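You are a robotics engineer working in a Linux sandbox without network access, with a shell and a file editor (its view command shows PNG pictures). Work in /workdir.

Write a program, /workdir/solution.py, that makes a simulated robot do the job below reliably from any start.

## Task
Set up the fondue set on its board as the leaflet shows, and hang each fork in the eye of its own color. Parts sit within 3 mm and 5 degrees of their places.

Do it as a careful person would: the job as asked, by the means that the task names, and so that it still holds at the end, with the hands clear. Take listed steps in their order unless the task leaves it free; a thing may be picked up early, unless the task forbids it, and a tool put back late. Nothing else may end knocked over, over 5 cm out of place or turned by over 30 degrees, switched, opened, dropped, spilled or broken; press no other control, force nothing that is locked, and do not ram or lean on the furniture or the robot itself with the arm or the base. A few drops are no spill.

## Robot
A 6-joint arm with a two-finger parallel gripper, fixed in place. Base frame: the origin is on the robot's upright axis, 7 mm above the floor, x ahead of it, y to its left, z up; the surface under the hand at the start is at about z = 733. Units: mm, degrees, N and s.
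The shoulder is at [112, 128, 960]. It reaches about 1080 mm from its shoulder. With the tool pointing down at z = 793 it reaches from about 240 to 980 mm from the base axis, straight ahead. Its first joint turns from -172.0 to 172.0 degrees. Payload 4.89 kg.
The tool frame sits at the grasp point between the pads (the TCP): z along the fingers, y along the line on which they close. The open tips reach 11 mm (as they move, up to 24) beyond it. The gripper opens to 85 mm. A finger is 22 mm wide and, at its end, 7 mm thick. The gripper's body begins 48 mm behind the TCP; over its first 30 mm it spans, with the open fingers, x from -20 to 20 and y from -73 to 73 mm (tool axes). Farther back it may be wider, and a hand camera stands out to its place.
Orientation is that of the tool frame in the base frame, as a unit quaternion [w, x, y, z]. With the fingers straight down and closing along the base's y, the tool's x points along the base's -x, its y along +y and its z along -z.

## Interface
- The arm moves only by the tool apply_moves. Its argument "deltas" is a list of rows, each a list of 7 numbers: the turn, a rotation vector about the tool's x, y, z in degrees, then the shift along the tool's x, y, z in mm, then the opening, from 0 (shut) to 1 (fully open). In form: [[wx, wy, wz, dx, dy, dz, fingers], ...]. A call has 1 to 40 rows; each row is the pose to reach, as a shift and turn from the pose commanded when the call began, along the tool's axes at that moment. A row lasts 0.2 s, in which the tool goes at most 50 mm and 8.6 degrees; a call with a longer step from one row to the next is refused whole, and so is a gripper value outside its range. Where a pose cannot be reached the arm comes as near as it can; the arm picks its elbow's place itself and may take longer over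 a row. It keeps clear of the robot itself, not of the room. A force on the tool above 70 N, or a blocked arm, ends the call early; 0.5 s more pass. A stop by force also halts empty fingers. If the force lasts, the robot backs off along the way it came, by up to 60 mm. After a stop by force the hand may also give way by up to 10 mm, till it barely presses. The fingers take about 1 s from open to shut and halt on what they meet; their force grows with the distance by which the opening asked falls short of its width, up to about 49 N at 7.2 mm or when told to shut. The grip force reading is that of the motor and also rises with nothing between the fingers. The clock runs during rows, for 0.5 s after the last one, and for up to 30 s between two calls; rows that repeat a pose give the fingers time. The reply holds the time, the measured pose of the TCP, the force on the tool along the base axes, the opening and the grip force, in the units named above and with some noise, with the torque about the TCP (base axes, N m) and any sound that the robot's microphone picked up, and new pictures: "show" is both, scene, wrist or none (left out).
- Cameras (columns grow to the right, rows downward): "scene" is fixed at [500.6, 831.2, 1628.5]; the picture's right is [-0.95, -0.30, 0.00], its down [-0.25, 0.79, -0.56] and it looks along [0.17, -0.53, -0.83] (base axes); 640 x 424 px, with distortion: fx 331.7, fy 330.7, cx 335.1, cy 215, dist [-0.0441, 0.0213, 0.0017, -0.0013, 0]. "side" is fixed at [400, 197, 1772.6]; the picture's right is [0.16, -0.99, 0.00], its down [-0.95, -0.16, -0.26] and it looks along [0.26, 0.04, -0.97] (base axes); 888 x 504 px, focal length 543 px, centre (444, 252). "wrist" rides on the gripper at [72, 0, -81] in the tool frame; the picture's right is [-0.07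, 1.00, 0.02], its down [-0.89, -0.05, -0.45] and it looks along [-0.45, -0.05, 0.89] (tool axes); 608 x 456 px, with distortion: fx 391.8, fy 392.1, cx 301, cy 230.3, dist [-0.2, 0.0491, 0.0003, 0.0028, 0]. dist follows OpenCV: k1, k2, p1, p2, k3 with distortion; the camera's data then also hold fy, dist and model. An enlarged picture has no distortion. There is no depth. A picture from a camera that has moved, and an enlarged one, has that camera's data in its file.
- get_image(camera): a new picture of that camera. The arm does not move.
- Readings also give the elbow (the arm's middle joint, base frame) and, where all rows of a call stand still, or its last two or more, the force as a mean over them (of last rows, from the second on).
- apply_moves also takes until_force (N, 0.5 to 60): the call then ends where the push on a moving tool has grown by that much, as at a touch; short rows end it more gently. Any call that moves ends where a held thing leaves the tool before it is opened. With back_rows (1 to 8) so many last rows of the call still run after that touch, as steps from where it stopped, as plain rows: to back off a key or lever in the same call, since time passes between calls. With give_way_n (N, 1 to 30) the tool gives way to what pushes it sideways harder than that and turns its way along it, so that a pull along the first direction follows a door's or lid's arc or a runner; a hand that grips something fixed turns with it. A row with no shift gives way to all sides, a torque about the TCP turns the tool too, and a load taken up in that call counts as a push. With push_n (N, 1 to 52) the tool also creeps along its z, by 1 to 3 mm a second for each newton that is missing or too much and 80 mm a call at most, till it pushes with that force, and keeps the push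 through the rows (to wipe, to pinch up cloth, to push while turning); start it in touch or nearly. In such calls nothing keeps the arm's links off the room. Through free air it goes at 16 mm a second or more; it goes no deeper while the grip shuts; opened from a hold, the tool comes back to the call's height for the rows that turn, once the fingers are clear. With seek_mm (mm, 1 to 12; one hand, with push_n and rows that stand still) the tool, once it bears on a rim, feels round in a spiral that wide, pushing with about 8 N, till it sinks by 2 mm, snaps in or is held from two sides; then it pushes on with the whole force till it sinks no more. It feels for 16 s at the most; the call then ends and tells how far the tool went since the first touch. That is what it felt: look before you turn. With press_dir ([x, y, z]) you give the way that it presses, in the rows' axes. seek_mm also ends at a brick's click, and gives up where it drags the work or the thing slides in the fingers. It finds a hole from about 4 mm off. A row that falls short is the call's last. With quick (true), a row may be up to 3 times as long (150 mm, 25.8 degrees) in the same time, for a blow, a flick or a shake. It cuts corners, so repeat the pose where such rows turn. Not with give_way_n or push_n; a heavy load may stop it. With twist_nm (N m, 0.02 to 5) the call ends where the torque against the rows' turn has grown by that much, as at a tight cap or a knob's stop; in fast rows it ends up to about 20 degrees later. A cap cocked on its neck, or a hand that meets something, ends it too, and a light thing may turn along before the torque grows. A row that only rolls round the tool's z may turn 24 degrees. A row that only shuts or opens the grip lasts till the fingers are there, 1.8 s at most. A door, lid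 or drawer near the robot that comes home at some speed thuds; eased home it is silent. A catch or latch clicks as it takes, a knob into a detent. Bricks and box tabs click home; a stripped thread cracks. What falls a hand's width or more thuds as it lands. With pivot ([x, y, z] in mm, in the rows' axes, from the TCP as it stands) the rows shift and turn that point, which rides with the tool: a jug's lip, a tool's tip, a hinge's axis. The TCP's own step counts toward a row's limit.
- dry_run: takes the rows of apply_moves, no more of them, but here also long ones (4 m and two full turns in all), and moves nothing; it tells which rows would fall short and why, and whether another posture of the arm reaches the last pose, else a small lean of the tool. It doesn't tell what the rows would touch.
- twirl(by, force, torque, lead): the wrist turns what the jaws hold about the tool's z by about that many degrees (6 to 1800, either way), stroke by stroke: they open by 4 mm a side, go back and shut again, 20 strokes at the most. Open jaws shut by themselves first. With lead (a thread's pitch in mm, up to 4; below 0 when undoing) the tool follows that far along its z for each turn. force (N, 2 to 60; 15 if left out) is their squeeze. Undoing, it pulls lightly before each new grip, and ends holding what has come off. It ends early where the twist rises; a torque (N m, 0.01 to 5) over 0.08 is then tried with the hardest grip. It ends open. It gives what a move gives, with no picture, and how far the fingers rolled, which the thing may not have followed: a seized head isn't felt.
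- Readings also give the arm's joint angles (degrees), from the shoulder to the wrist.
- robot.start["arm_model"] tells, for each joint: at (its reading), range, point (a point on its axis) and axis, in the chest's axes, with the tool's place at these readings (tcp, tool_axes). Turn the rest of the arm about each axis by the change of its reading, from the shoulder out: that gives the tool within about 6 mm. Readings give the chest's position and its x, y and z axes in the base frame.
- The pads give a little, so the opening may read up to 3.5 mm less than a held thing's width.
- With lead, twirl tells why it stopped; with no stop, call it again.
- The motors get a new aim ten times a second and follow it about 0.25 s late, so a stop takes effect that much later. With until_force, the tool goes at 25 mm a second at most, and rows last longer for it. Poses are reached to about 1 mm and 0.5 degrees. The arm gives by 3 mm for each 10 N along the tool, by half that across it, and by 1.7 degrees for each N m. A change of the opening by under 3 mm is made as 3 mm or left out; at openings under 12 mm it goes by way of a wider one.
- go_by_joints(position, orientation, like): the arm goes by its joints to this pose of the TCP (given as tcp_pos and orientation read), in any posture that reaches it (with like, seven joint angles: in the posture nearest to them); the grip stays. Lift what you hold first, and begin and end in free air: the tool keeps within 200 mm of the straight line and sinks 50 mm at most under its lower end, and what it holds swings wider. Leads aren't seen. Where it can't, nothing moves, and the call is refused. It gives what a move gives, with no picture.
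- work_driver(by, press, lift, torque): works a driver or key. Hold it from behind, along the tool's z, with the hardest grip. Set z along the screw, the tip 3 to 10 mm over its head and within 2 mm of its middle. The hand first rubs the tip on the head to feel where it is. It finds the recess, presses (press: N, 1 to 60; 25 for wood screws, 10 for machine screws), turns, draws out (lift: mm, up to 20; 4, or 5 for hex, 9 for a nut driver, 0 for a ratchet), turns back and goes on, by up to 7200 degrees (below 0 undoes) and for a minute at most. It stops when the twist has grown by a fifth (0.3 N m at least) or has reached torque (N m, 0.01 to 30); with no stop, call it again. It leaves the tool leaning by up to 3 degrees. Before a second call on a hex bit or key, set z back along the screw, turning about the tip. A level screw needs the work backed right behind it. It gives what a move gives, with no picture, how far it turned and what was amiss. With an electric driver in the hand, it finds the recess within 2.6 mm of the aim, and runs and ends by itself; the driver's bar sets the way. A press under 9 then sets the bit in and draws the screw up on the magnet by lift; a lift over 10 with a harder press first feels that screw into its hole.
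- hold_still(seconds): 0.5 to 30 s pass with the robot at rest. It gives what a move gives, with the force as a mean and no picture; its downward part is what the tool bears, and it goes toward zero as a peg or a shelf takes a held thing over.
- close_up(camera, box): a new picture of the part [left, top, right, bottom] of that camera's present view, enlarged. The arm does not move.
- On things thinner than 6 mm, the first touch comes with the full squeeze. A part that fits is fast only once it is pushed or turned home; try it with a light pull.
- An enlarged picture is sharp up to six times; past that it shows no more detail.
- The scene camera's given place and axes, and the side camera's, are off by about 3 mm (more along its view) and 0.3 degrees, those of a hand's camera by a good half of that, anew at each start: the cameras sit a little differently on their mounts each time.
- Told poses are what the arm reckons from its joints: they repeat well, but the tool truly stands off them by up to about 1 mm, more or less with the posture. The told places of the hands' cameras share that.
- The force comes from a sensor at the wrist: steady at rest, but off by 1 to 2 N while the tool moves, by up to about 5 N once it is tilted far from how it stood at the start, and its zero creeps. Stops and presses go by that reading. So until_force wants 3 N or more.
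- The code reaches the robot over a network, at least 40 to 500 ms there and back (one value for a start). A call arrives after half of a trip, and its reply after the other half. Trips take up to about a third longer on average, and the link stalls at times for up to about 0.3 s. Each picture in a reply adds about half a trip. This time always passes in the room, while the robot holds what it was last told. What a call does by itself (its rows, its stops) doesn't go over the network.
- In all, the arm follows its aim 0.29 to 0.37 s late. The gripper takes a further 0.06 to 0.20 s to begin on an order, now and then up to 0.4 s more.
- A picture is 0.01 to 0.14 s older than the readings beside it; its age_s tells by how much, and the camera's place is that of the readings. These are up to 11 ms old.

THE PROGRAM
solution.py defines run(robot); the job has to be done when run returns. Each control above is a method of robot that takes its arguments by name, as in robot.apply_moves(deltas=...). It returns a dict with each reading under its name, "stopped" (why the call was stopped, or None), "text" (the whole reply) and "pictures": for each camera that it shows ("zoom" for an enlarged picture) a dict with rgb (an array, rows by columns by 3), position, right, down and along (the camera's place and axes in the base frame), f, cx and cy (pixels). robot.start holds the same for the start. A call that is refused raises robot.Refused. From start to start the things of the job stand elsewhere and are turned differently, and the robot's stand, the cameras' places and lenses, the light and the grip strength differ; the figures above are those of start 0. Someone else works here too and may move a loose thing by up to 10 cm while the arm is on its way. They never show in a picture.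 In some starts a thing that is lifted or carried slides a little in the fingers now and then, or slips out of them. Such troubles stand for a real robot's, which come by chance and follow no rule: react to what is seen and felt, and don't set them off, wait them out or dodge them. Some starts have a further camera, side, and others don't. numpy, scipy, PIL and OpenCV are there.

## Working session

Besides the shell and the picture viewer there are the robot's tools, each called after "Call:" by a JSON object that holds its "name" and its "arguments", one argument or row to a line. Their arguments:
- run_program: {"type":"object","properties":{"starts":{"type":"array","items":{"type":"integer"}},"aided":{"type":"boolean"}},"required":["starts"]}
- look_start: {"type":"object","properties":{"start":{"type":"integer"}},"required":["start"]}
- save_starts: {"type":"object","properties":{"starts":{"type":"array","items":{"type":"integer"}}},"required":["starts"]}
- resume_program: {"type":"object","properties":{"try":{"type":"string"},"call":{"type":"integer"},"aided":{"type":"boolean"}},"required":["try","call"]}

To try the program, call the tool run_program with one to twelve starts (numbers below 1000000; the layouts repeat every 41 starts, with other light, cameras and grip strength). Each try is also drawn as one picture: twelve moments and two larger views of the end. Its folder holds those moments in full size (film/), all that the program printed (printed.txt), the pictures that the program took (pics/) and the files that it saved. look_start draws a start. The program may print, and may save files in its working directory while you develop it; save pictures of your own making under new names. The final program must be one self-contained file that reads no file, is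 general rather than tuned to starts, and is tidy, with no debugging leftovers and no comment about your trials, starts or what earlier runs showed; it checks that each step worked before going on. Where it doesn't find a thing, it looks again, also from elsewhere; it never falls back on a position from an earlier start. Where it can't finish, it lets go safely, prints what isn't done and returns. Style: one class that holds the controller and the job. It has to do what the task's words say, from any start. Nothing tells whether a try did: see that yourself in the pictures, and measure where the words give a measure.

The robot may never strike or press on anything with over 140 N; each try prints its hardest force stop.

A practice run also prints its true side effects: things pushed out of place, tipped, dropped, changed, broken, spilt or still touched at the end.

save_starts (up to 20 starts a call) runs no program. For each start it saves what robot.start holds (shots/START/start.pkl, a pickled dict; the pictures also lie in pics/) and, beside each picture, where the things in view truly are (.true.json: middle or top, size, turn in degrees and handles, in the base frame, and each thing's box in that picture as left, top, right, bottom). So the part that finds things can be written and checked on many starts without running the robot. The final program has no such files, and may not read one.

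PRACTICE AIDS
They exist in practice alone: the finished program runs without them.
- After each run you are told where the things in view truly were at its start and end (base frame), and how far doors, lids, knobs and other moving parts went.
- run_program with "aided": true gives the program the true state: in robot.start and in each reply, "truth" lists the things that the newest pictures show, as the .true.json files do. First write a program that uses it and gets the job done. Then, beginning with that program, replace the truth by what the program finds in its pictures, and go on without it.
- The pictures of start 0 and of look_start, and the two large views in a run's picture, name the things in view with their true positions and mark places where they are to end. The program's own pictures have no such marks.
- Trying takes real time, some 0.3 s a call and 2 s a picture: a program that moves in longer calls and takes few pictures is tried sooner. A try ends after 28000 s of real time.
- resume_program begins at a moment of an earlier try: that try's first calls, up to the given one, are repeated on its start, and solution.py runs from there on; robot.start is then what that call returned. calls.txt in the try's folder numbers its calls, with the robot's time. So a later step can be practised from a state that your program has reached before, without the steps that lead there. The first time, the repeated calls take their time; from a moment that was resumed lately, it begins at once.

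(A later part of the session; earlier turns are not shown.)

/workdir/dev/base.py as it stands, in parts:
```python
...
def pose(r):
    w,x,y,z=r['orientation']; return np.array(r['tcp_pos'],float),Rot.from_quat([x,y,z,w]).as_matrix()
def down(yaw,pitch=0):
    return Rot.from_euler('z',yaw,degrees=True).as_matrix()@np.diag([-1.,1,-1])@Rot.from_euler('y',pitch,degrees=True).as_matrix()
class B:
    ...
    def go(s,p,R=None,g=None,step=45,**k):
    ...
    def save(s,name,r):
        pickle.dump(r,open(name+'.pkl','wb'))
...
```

View /workdir/v/a.jpg

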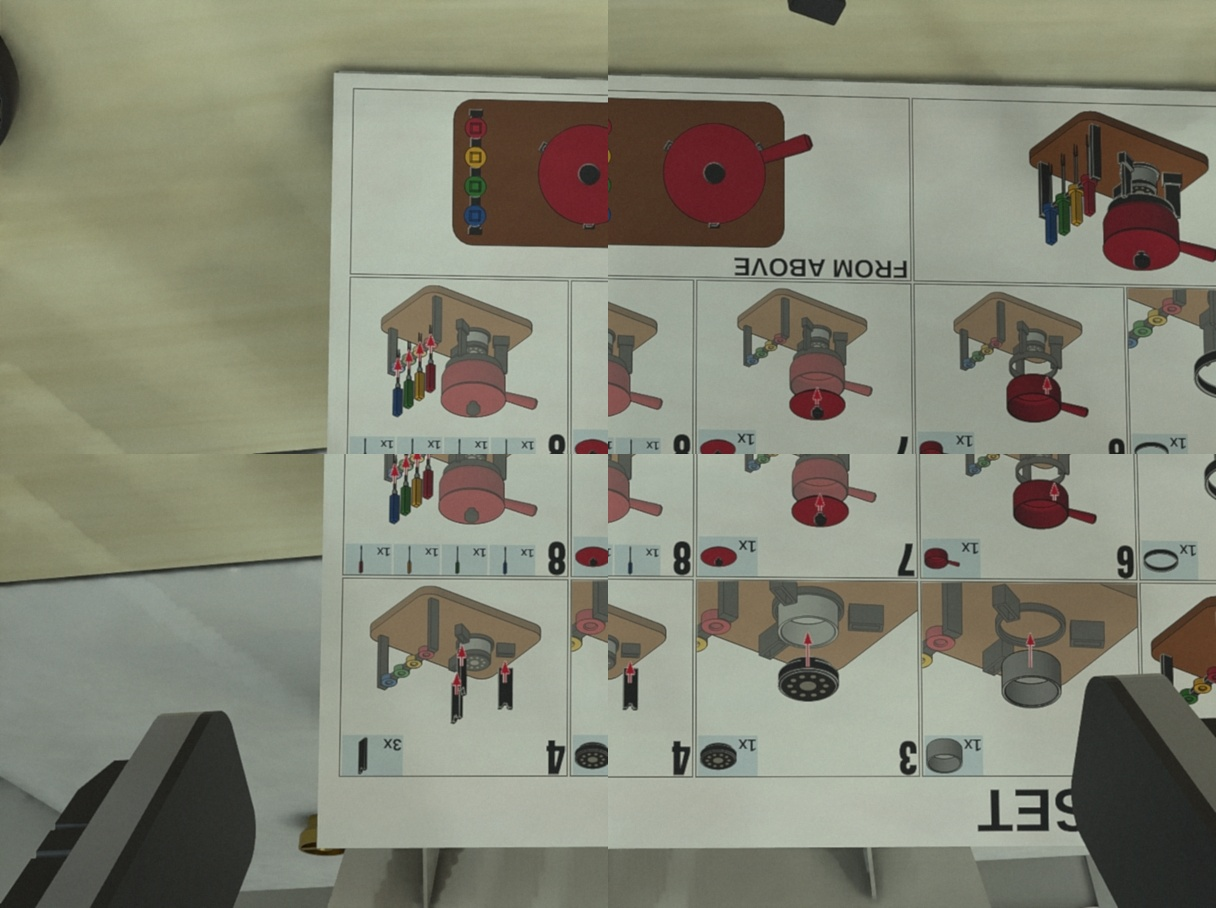

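```bash
cd /workdir; cat >> dev/base.py <<'E'
    def projd(s,c,P):
        d=np.array(P,float)-c['position']; z=d@c['along']; x=d@c['right']/z; y=d@c['down']/z
        k1,k2,p1,p2,k3=c.get('dist',[0]*5); r=x*x+y*y; m=1+k1*r+k2*r*r+k3*r**3
        return c['cx']+c['f']*(x*m+2*p1*x*y+p2*(r+2*x*x)), c['cy']+c.get('fy',c['f'])*(y*m+p1*(r+2*y*y)+2*p2*x*y), z
    def cam(s):
        c=dict(s.r.start['pictures']['wrist']); p0,R0=pose(s.r.start); p,R=pose(s.last); M=R@R0.T
        c['position']=p+M@(c['position']-p0)
        for k in('right','down','along'): c[k]=M@c[k]
        return c
    def zoom(s,P,rad,name):
        c=s.cam(); u,v,z=s.projd(c,P); h=max(38,rad*c['f']/z)
        r=s.r.close_up(camera='wrist',box=[float(max(0,u-h*4/3)),float(max(0,v-h)),float(min(608,u+h*4/3)),float(min(456,v+h))]); s.save(name,r); return r
    def aim(s,P,R,dist):
        c=s.r.start['pictures']['wrist']; p0,R0=pose(s.r.start); M=R@R0.T
        s.go(np.array(P)-dist*M@c['along']-M@(c['position']-p0),R)
E
cat dev/base.py > solution.py; cat >> solution.py <<'E'
def run(robot):
    b=B(robot)
    b.aim([780,-88,775],down(0,26),260); b.zoom([780,-88,775],60,'legs_top')
    b.aim([780,-88,775],down(30,-35),300); b.zoom([780,-88,775],55,'legs_side'); b.zoom([780,-88,805],15,'legs_side2')
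    b.aim([610,70,750],down(0,26),300); b.zoom([610,70,750],90,'forks_top')
    b.aim([600,-7,750],down(70,-25),350); b.zoom([600,-7,750],65,'forks_side')
    b.aim([871,49,740],down(0,-15),300); b.zoom([871,49,740],50,'ring')
    b.aim([712,311,780],down(0,26),350); b.zoom([712,311,780],130,'board_top'); b.zoom([698,275,750],65,'sock_top'); b.zoom([750,400,843],70,'eyes_top')
    b.aim([712,311,780],down(0,-25),400); b.zoom([712,311,780],100,'board_side'); b.zoom([698,275,750],50,'sock_side'); b.zoom([750,400,833],50,'eyes_side')
    b.aim([536,231,741],down(60,-15),350); b.zoom([536,231,741],30,'cover');b.zoom([517,378,746],30,'cup')
    b.aim([566,660,763],down(90,-25),400); b.zoom([566,660,763],75,'pot_side');b.zoom([748,589,751],50,'lid_side')
    b.aim([566,660,763],down(60,26),350); b.zoom([566,660,763],90,'pot_top')
    b.aim([1000,416,855],down(-7,-25),400)
    b.save('leaf',robot.get_image(camera='wrist'))
    for i,(y,z) in enumerate([(320,770),(500,770),(550,840),(460,840),(370,840),(280,840)]):
        b.zoom([915+(z-733)*0.6+(y-416)*0.12,y,z],45,f'leaf{i}')
E
cat > dev/mont.py <<'E'
import sys,pickle,cv2,numpy as np
def load(f):
    if f.endswith('.pkl'):
        p=pickle.load(open(f,'rb')); p=p.get('pictures',{'a':p}); return list(p.values())[0]['rgb'][...,::-1]
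    return cv2.imread(f)
def mont(ims,cols,out='v/a.jpg',size=(608,456)):
    ims=[cv2.resize(i,size,interpolation=cv2.INTER_AREA) for i in ims]
    while len(ims)%cols: ims.append(ims[0]*0)
    cv2.imwrite(out,np.vstack([np.hstack(ims[i:i+cols]) for i in range(0,len(ims),cols)]),[1,92])
if __name__=='__main__':
    d=sys.argv[1]; cols=int(sys.argv[2])
    g=lambda i:(255*(i/255.)**0.7).astype(np.uint8)
    mont([g(load(f'{d}/{n}'+('' if '.' in n else '.pkl')))[::-1,::-1] for n in sys.argv[3:]],cols)
E
```

```text
(no output)
```

Call:
{"name": "run_program", "arguments": {
  "starts": [0]
}}

```text
start 0: the program ran to its end; ended at 39 s after 35 calls; force stops 0; side effects: none; picture: runs/004_start0/film.png
truly, at the start (base frame, mm): fondue board middle [712.0, 311.0, 788.0], turned 66.0 degrees; burner cup middle [517.0, 378.0, 746.0], turned -168.0 degrees; burner cover middle [536.0, 231.0, 741.0], turned 95.0 degrees; stand leg middle [742.0, -100.0, 775.0], turned 122.0 degrees; stand leg middle [780.0, -88.0, 775.0], turned 124.0 degrees; stand leg middle [811.0, -66.0, 775.0], turned 124.0 degrees; stand ring middle [871.0, 49.0, 740.0], turned -106.0 degrees; fondue pot middle [566.0, 660.0, 763.0], turned -172.0 degrees; pot lid middle [748.0, 589.0, 751.0], turned 85.0 degrees; green fondue fork middle [621.0, 83.0, 752.0], turned -103.0 degrees; red fondue fork middle [632.0, 143.0, 752.0], turned -95.0 degrees; blue fondue fork middle [600.0, -7.0, 752.0], turned -103.0 degrees; yellow fondue fork middle [607.0, 50.0, 752.0], turned -113.0 degrees; fork rest middle [596.0, 65.0, 742.0], turned -103.0 degrees; leg rack middle [780.0, -88.0, 743.0], turned 34.0 degrees
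truly, at the end (base frame, mm): fondue board middle [712.0, 311.0, 788.0], turned 66.0 degrees; burner cup middle [517.0, 378.0, 746.0], turned -168.0 degrees; burner cover middle [536.0, 231.0, 741.0], turned 95.0 degrees; stand leg middle [742.0, -100.0, 775.0], turned 122.0 degrees; stand leg middle [780.0, -88.0, 775.0], turned 124.0 degrees; stand leg middle [811.0, -66.0, 775.0], turned 124.0 degrees; stand ring middle [871.0, 49.0, 740.0], turned -106.0 degrees; fondue pot middle [566.0, 660.0, 763.0], turned -172.0 degrees; pot lid middle [748.0, 589.0, 751.0], turned 85.0 degrees; green fondue fork middle [621.0, 83.0, 752.0], turned -103.0 degrees; red fondue fork middle [632.0, 143.0, 752.0], turned -95.0 degrees; blue fondue fork middle [600.0, -7.0, 752.0], turned -103.0 degrees; yellow fondue fork middle [607.0, 50.0, 752.0], turned -113.0 degrees; fondue leaflet middle [1005.0, 416.0, 855.0], turned -97.0 degrees; green candle middle [763.0, 787.0, 791.0], turned -87.0 degrees
01, 1.0, 0.0], [0.0, 0.0, 1.0]]
go [498.6 331.2 985.6] time: 22.4; tcp_pos: [498.4, 330.8, 985.7]; orientation: [0.217, -0.001, 0.976, -0.001]; contact_force: [1.1, -1.4, -0.2]; torque: [0.21, 0.13, 0.1]; finger_gap: 85.1; grasp_force: 0.1; joint angles: [28.1, 4.5, 0.0, 119.1, 146.0, 101.6, 25.7]; elbow: [86.0, 22.0, 1384.0]; joints allow a turn about the tool's z of: [150.0, -200.0]; chest position: [0.1, 0.1, 960.1]; chest axes: [[1.0, 0.0001, 0.0], [-0.0001, 1.0, 0.0], [0.0, 0.0, 1.0]]
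go [450.2 117.3 943.2] time: 26.1; tcp_pos: [449.6, 117.1, 942.8]; orientation: [0.116, -0.498, 0.857, 0.067]; contact_force: [0.0, 0.7, -1.0]; torque: [-0.06, 0.02, -0.04]; finger_gap: 85.1; grasp_force: 0.0; joint angles: [-12.0, -13.0, 0.0, 134.8, 126.5, 75.3, -71.7]; elbow: [-32.0, 27.2, 1374.1]; joints allow a turn about the tool's z of: [240.0, -100.0]; chest position: [0.1, 0.1, 960.1]; chest axes: [[1.0, 0.0, 0.0], [0.0, 1.0, 0.0], [0.0, 0.0, 1.0]]
go [545.8 446.6 968.6] time: 29.4; tcp_pos: [544.8, 446.9, 968.3]; orientation: [-0.151, 0.691, -0.691, -0.152]; contact_force: [-0.1, 0.3, -0.5]; torque: [-0.01, 0.0, -0.09]; finger_gap: 85.1; grasp_force: 0.0; joint angles: [22.5, 19.1, 0.0, 99.9, 128.9, 67.2, -65.6]; elbow: [186.0, 60.2, 1361.9]; joints allow a turn about the tool's z of: [240.0, -110.0]; chest position: [0.2, 0.2, 960.1]; chest axes: [[1.0, 0.0001, 0.0], [-0.0001, 1.0, 0.0], [0.0, 0.0, 1.0]]
go [ 563.8  691.2 1008.3] time: 32.7; tcp_pos: [558.7, 634.8, 998.6]; orientation: [-0.114, -0.547, 0.828, -0.051]; contact_force: [1.1, -0.6, -0.2]; torque: [0.06, 0.13, -0.04]; finger_gap: 85.1; grasp_force: 0.1; joint angles: [43.3, 65.3, 0.0, 6.9, 58.2, 93.5, -23.2]; elbow: [335.9, 270.0, 1137.1]; out of reach, approached as far as the arm can: row 7 (row 7: joint 3 at its end (1 is at the shoulder); short by 26.0 mm and 6.0 degrees); joints allow a turn about the tool's z of: [190.0, -150.0]; chest position: [0.1, 0.1, 960.1]; chest axes: [[1.0, 0.0001, 0.0], [-0.0001, 1.0, 0.0], [0.0, 0.0, 1.0]]
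go [ 790.6  462.1 1060.6] time: 36.2; tcp_pos: [809.0, 425.0, 1020.7]; orientation: [0.236, 0.027, 0.966, 0.098]; contact_force: [-0.1, -0.3, -0.8]; torque: [0.08, -0.02, 0.0]; finger_gap: 85.1; grasp_force: 0.0; joint angles: [20.5, 39.0, 0.0, 67.1, 135.7, 89.7, 23.8]; elbow: [308.0, 100.2, 1289.8]; joints allow a turn about the tool's z of: [150.0, -190.0]; chest position: [0.1, 0.1, 960.1]; chest axes: [[1.0, -0.0001, 0.0], [0.0001, 1.0, 0.0], [0.0, 0.0, 1.0]]
```

```bash
cd /workdir; python3 dev/mont.py runs/004_start0 3 legs_top legs_side legs_side2 forks_top forks_side ring; cp v/a.jpg v/b.jpg; python3 dev/mont.py runs/004_start0 3 board_top sock_top eyes_top board_side sock_side eyes_side;  cp v/a.jpg v/c.jpg;python3 dev/mont.py runs/004_start0 3 cover cup pot_side lid_side pot_top leaf
```

```text
(no output)
```

View /workdir/v/b.jpg

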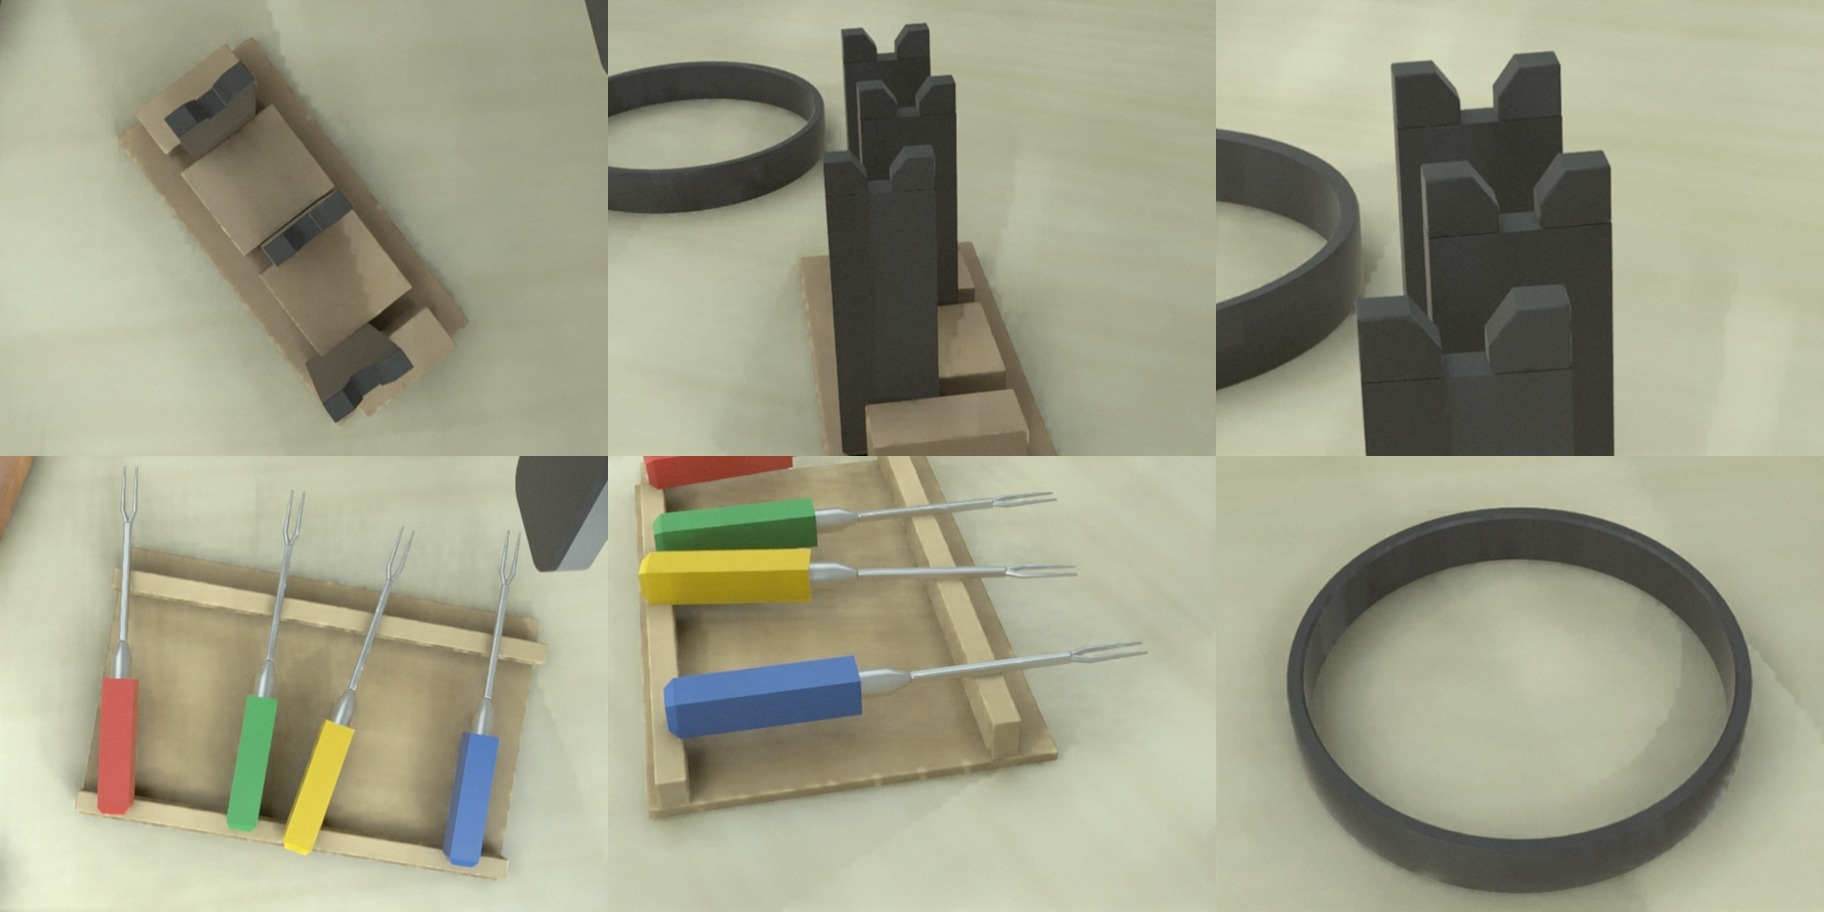

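View /workdir/v/c.jpg

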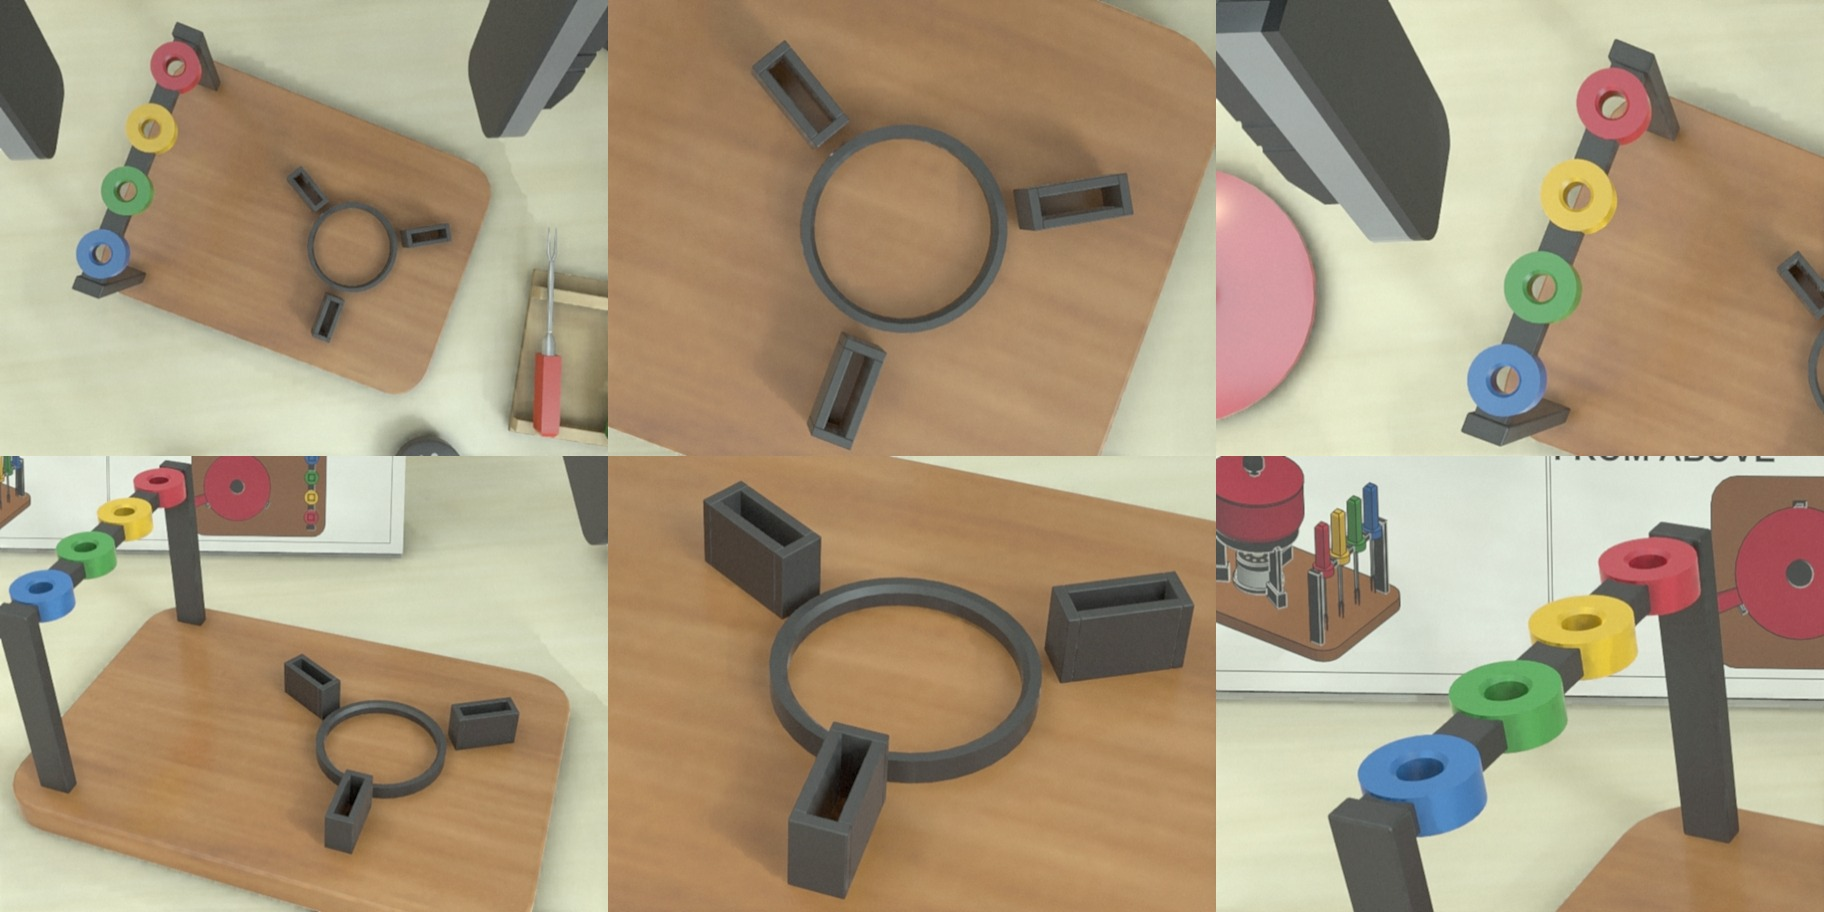

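View /workdir/v/a.jpg

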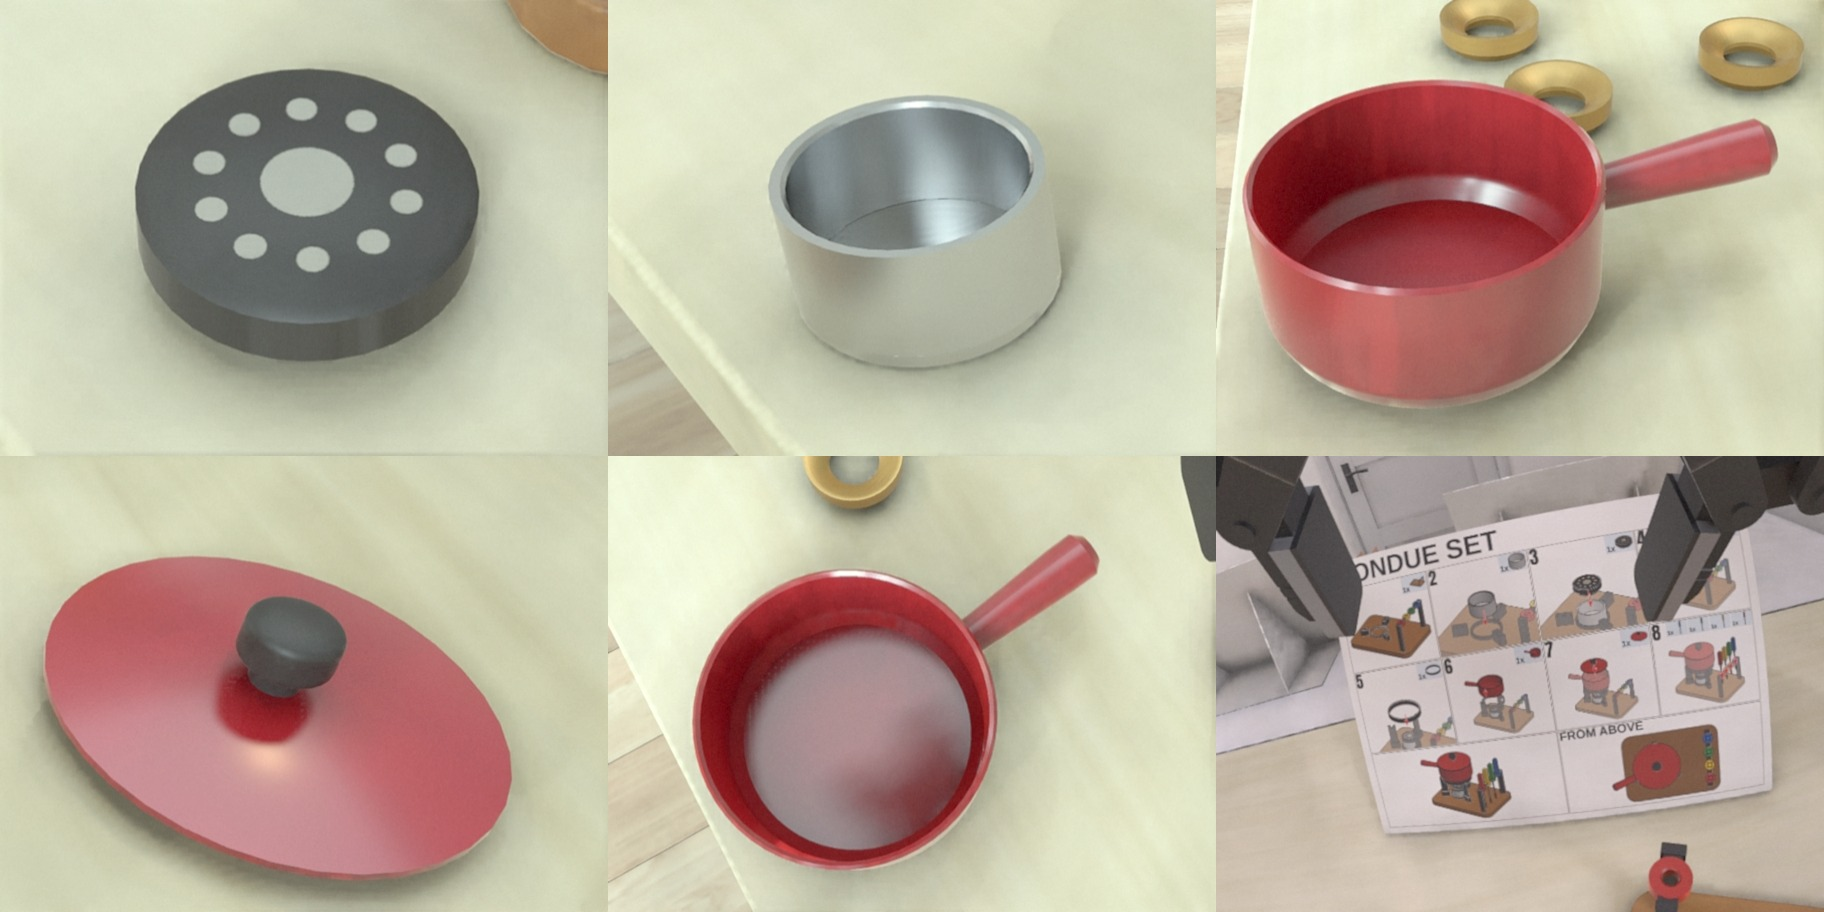

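```bash
cd /workdir; cat > dev/tr.py <<'E'
import json,pickle,glob,numpy as np,cv2
def truth(s):
    T={}
    for f in glob.glob(f'/workdir/shots/{s}/pics/*.true.json'):
        for t in json.load(open(f))['things']: T[t['name']+str(t['centre'])]=t
    return list(T.values())
def start(s): return pickle.load(open(f'/workdir/shots/{s}/start.pkl','rb'))
E
cat > dev/summ.py <<'E'
from tr import *
import collections
D=collections.defaultdict(list)
for s in range(40):
    T=truth(s); b=[t for t in T if t['name']=='fondue board'][0]; k=b['size'][0]/240; z0=b['foot_top_z'][0]
    for t in T:
        c=np.array(t['centre']); 
        if t['name']=='fondue pot': a=np.radians(t['yaw']); c[:2]+=30*np.array([np.cos(a),np.sin(a)])
        n=t['name'] if 'fondue fork' not in t['name'] else 'fork'
        D[n].append([s,np.hypot(c[0]-60,c[1]),np.degrees(np.arctan2(c[1],c[0]-60)),*(np.array(t['size'])/k),t['tilt'],t['foot_top_z'][0]-z0,t['yaw']])
np.set_printoptions(suppress=True,precision=1,linewidth=200)
for n,v in D.items():
    v=np.array(v); print(n,len(v),'r',v[:,1].min().round(),[(int(a),int(b)) for a,b in v[np.argsort(-v[:,1])[:7],:2]],'az',v[:,2].min().round(),v[:,2].max().round(),'size',v[:,3:6].mean(0),v[:,3:6].std(0),'tilt',set(v[:,6].astype(int).tolist()),'z',v[:,7].mean().round(1),'yaw',v[:,8].min(),v[:,8].max())
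from base import pose
for s in range(0,40,4):
    d=start(s); c=d['pictures']['wrist']; p,R=pose(d); sc=d['pictures']['scene']
    print(s,d['orientation'],R.T@(c['position']-p),(R.T@c['along']*100),c['f'],c['rgb'].shape,c.get('dist')[0],'|',sc['position'],sc['f'],d['pictures']['side']['position'])
ims=[cv2.resize(start(s)['pictures']['side']['rgb'],(640,364)) for s in (11,13,17,18,22,31)]
cv2.imwrite('v/a.jpg',np.vstack([np.hstack(ims[i*3:i*3+3]) for i in range(2)])[...,::-1])
E
python3 dev/summ.py
```

```text
fondue board 40 r 561.0 [(17, 887), (3, 872), (12, 855), (10, 854), (23, 851), (25, 848), (27, 846)] az -36.0 30.0 size [240.  172.8 111.3] [0.  0.4 0.4] tilt {0} z 0.0 yaw -180.0 162.0
burner cup 40 r 355.0 [(32, 973), (38, 888), (3, 821), (6, 813), (12, 812), (27, 738), (17, 727)] az -35.0 40.0 size [51.8 51.8 26.9] [0.3 0.3 0.3] tilt {0} z 0.0 yaw -168.0 164.0
burner cover 40 r 416.0 [(26, 945), (17, 762), (1, 723), (6, 701), (7, 694), (33, 690), (12, 688)] az -50.0 41.0 size [51.8 51.8 16.8] [0.3 0.3 0.3] tilt {0} z 0.0 yaw -170.0 176.0
stand leg 120 r 551.0 [(3, 955), (7, 929), (13, 929), (14, 925), (25, 920), (3, 917), (27, 911)] az -71.0 3.0 size [23.1  6.  76.8] [0.3 0.1 0.3] tilt {0} z 4.8 yaw -145.0 142.0
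stand ring 40 r 594.0 [(12, 881), (27, 879), (17, 879), (16, 856), (10, 847), (7, 839), (32, 838)] az -55.0 13.0 size [103.7 103.7  15.4] [0.3 0.3 0.3] tilt {0} z 0.0 yaw -176.0 157.0
fondue pot 40 r 420.0 [(15, 1049), (32, 1033), (27, 1025), (22, 1017), (13, 1014), (35, 1012), (17, 1010)] az -63.0 54.0 size [179.8 118.1  60.5] [0.4 0.3 0.3] tilt {0} z 0.0 yaw -179.0 178.0
pot lid 40 r 509.0 [(12, 1015), (23, 1004), (25, 998), (1, 996), (20, 995), (38, 995), (3, 990)] az -65.0 52.0 size [119.  119.   37.5] [0.3 0.3 0.3] tilt {0} z 0.0 yaw -165.0 174.0
fork 160 r 510.0 [(24, 912), (24, 882), (19, 850), (24, 848), (24, 832), (18, 816), (19, 811)] az -27.0 42.0 size [ 12.4  12.4 144. ] [0.3 0.3 0.3] tilt {97, 90, 91} z 13.8 yaw -128.0 179.0
fork rest 27 r 496.0 [(25, 712), (10, 668), (7, 665), (3, 660), (12, 659), (16, 651), (37, 648)] az -20.0 9.0 size [178.2 111.7  18.8] [9.1 5.9 1. ] tilt {0} z 0.0 yaw -109.0 -72.0
leg rack 16 r 589.0 [(23, 835), (21, 787), (35, 784), (20, 780), (24, 775), (33, 760), (19, 757)] az -71.0 1.0 size [115.   53.6  21.2] [0.3 0.2 0.3] tilt {0} z 0.0 yaw -75.0 52.0
drip pan 5 r 655.0 [(11, 915), (11, 834), (18, 736), (18, 721), (18, 655)] az 7.0 51.0 size [48.2 48.2 14.4] [0.5 0.5 0.2] tilt {0} z 0.0 yaw -167.0 -138.0
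green candle 1 r 947.0 [(11, 946)] az 37.0 37.0 size [ 21.3  21.3 112.4] [0. 0. 0.] tilt {0} z 5.0 yaw -82.0 -82.0
0 [0.0, 0.0, 1.0, 0.0] [ 72.5   1.5 -80.5] [-44.8  -5.4  89.2] 391.8 (456, 608, 3) -0.2 | [ 500.6  831.2 1628.5] 331.7 [ 400.   197.  1772.6]
4 [0.0, 0.001, 1.0, 0.0] [ 74.8   7.  -80.9] [-46.4   2.3  88.5] 403.1 (456, 608, 3) -0.1801 | [ 211.8  628.8 1667.6] 403.0 [ 718.2  284.6 2199.1]
8 [0.0, 0.0, 1.0, 0.0] [ 83.4   2.1 -86.2] [-40.3   1.2  91.5] 452.0 (456, 608, 3) -0.1887 | [ 299.7  744.9 1619.6] 481.5 [ 374.1  -31.1 1850.8]
12 [0.0, 0.0, 1.0, 0.0] [ 78.1   1.3 -84.6] [-46.3  -5.1  88.5] 427.6 (456, 608, 3) -0.1887 | [ 493.8 1136.2 1716.8] 516.9 [ 677.6  396.4 1802.9]
16 [0.0, 0.0, 1.0, 0.0] [ 78.1   5.8 -82.6] [-38.1  -5.2  92.3] 407.1 (456, 608, 3) -0.1618 | [ 325.   974.2 1378.2] 512.6 [ 545.6  348.7 1831.5]
20 [0.0, 0.0, 1.0, 0.0] [ 77.4   0.4 -86.5] [-50.5  -1.2  86.3] 439.0 (456, 608, 3) -0.1975 | [ 224.2  634.4 1693.7] 445.4 [ 488.4  -97.5 1820. ]
24 [0.0, -0.001, 1.0, -0.001] [ 81.3  -2.  -86.4] [-47.7  -2.3  87.9] 387.3 (456, 608, 3) -0.1786 | [ 406.4  672.2 1631.3] 382.6 [ 770.7  133.3 1812.2]
28 [0.0, 0.001, 1.0, 0.0] [ 79.1   0.1 -80.5] [-40.9  -6.5  91. ] 395.0 (456, 608, 3) -0.18 | [  23.3 1476.2 1873.2] 532.5 [ 440.6  -14.7 1853.2]
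32 [0.0, 0.0, 1.0, 0.0] [ 81.6   1.2 -83.1] [-44.7  -0.8  89.5] 382.8 (456, 608, 3) -0.1924 | [ 603.3  986.9 1564. ] 435.4 [ 579.5  120.6 1849.8]
36 [0.0, -0.001, 1.0, -0.001] [ 80.1  -4.1 -86.9] [-35.2   3.9  93.5] 423.5 (456, 608, 3) -0.1532 | [ 515.3  727.5 1617.5] 373.3 [ 260.3  194.5 2098.5]
```

View /workdir/v/a.jpg

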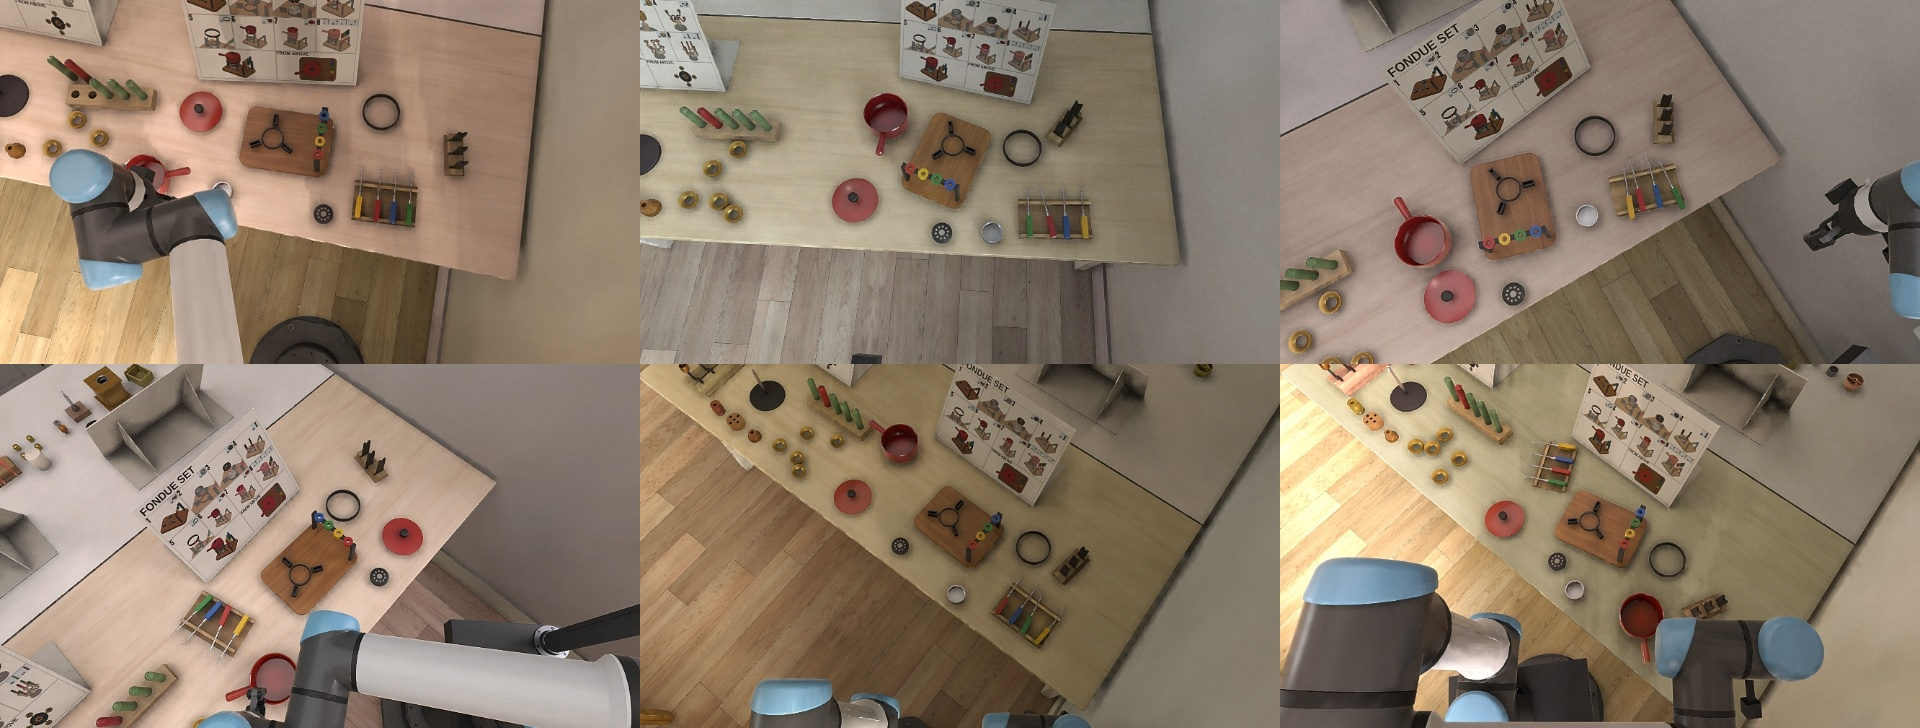

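```bash
cd /workdir; cat > dev/leaf.py <<'E'
from tr import *
ref=start(2)['pictures']['scene']['rgb']
src=np.float32([[706-640,178],[840-640,90],[903-640,190],[808-640,299]]); W,H=480,340
ref=cv2.warpPerspective(ref,cv2.getPerspectiveTransform(src,np.float32([[0,0],[W,0],[W,H],[0,H]])),(W,H),flags=cv2.INTER_CUBIC)
S=cv2.SIFT_create(); k0,d0=S.detectAndCompute(ref,None); out=[]
for s in range(40):
    best=(0,None)
    for c in('scene','side'):
        im=cv2.resize(start(s)['pictures'][c]['rgb'],None,fx=2.5,fy=2.5,interpolation=cv2.INTER_CUBIC)
        k,d=S.detectAndCompute(im,None)
        m=[a for a,b in cv2.BFMatcher().knnMatch(d0,d,2) if a.distance<.8*b.distance]
        if len(m)<6: continue
        M,i=cv2.findHomography(np.float32([k0[a.queryIdx].pt for a in m]),np.float32([k[a.trainIdx].pt for a in m]),cv2.RANSAC,3)
        if M is not None and i.sum()>best[0]: best=(i.sum(),cv2.warpPerspective(im,M,(W,H),flags=cv2.WARP_INVERSE_MAP|cv2.INTER_LINEAR))
    o=cv2.resize(best[1],(240,170),interpolation=cv2.INTER_AREA); o=np.clip(o*(220/np.percentile(o,80)),0,255).astype(np.uint8); out.append(o)
cv2.imwrite('v/a.jpg',np.vstack([np.hstack(out[i*8:i*8+8]) for i in range(5)])[...,::-1],[1,95])
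E
python3 dev/leaf.py
```

```text
(no output)
```

View /workdir/v/a.jpg

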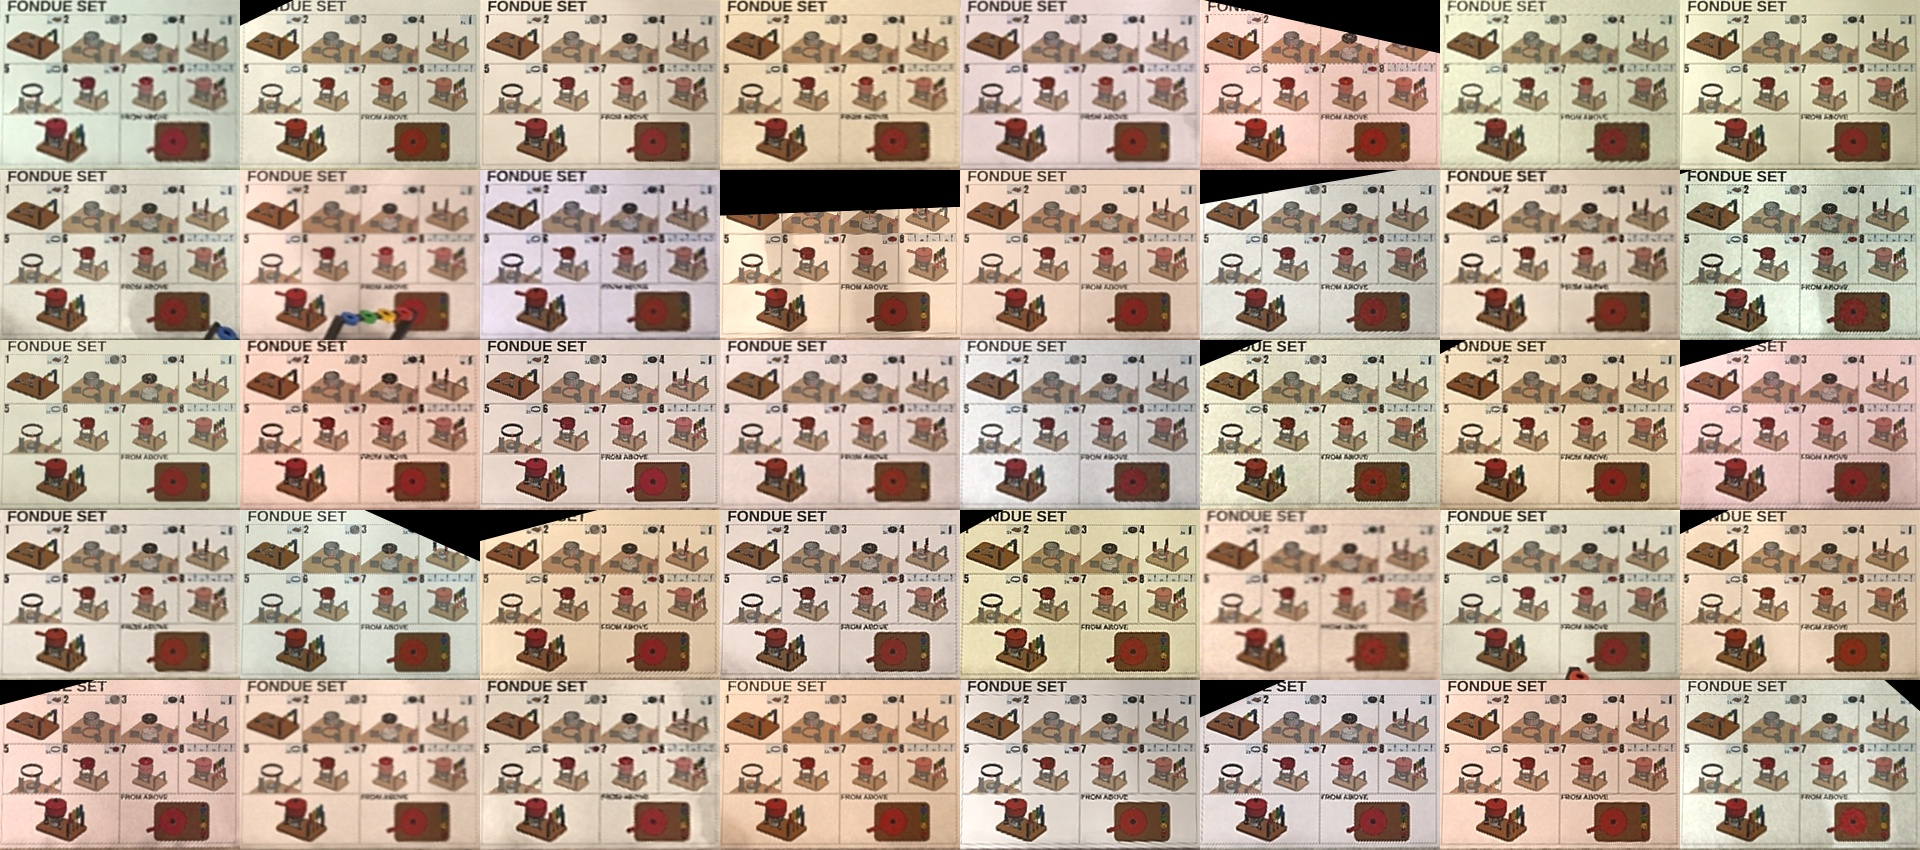

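```bash
cd /workdir; python3 dev/mont.py runs/004_start0 3 leaf0 leaf1 leaf2 leaf3 leaf4 leaf5
```

```text
(no output)
```

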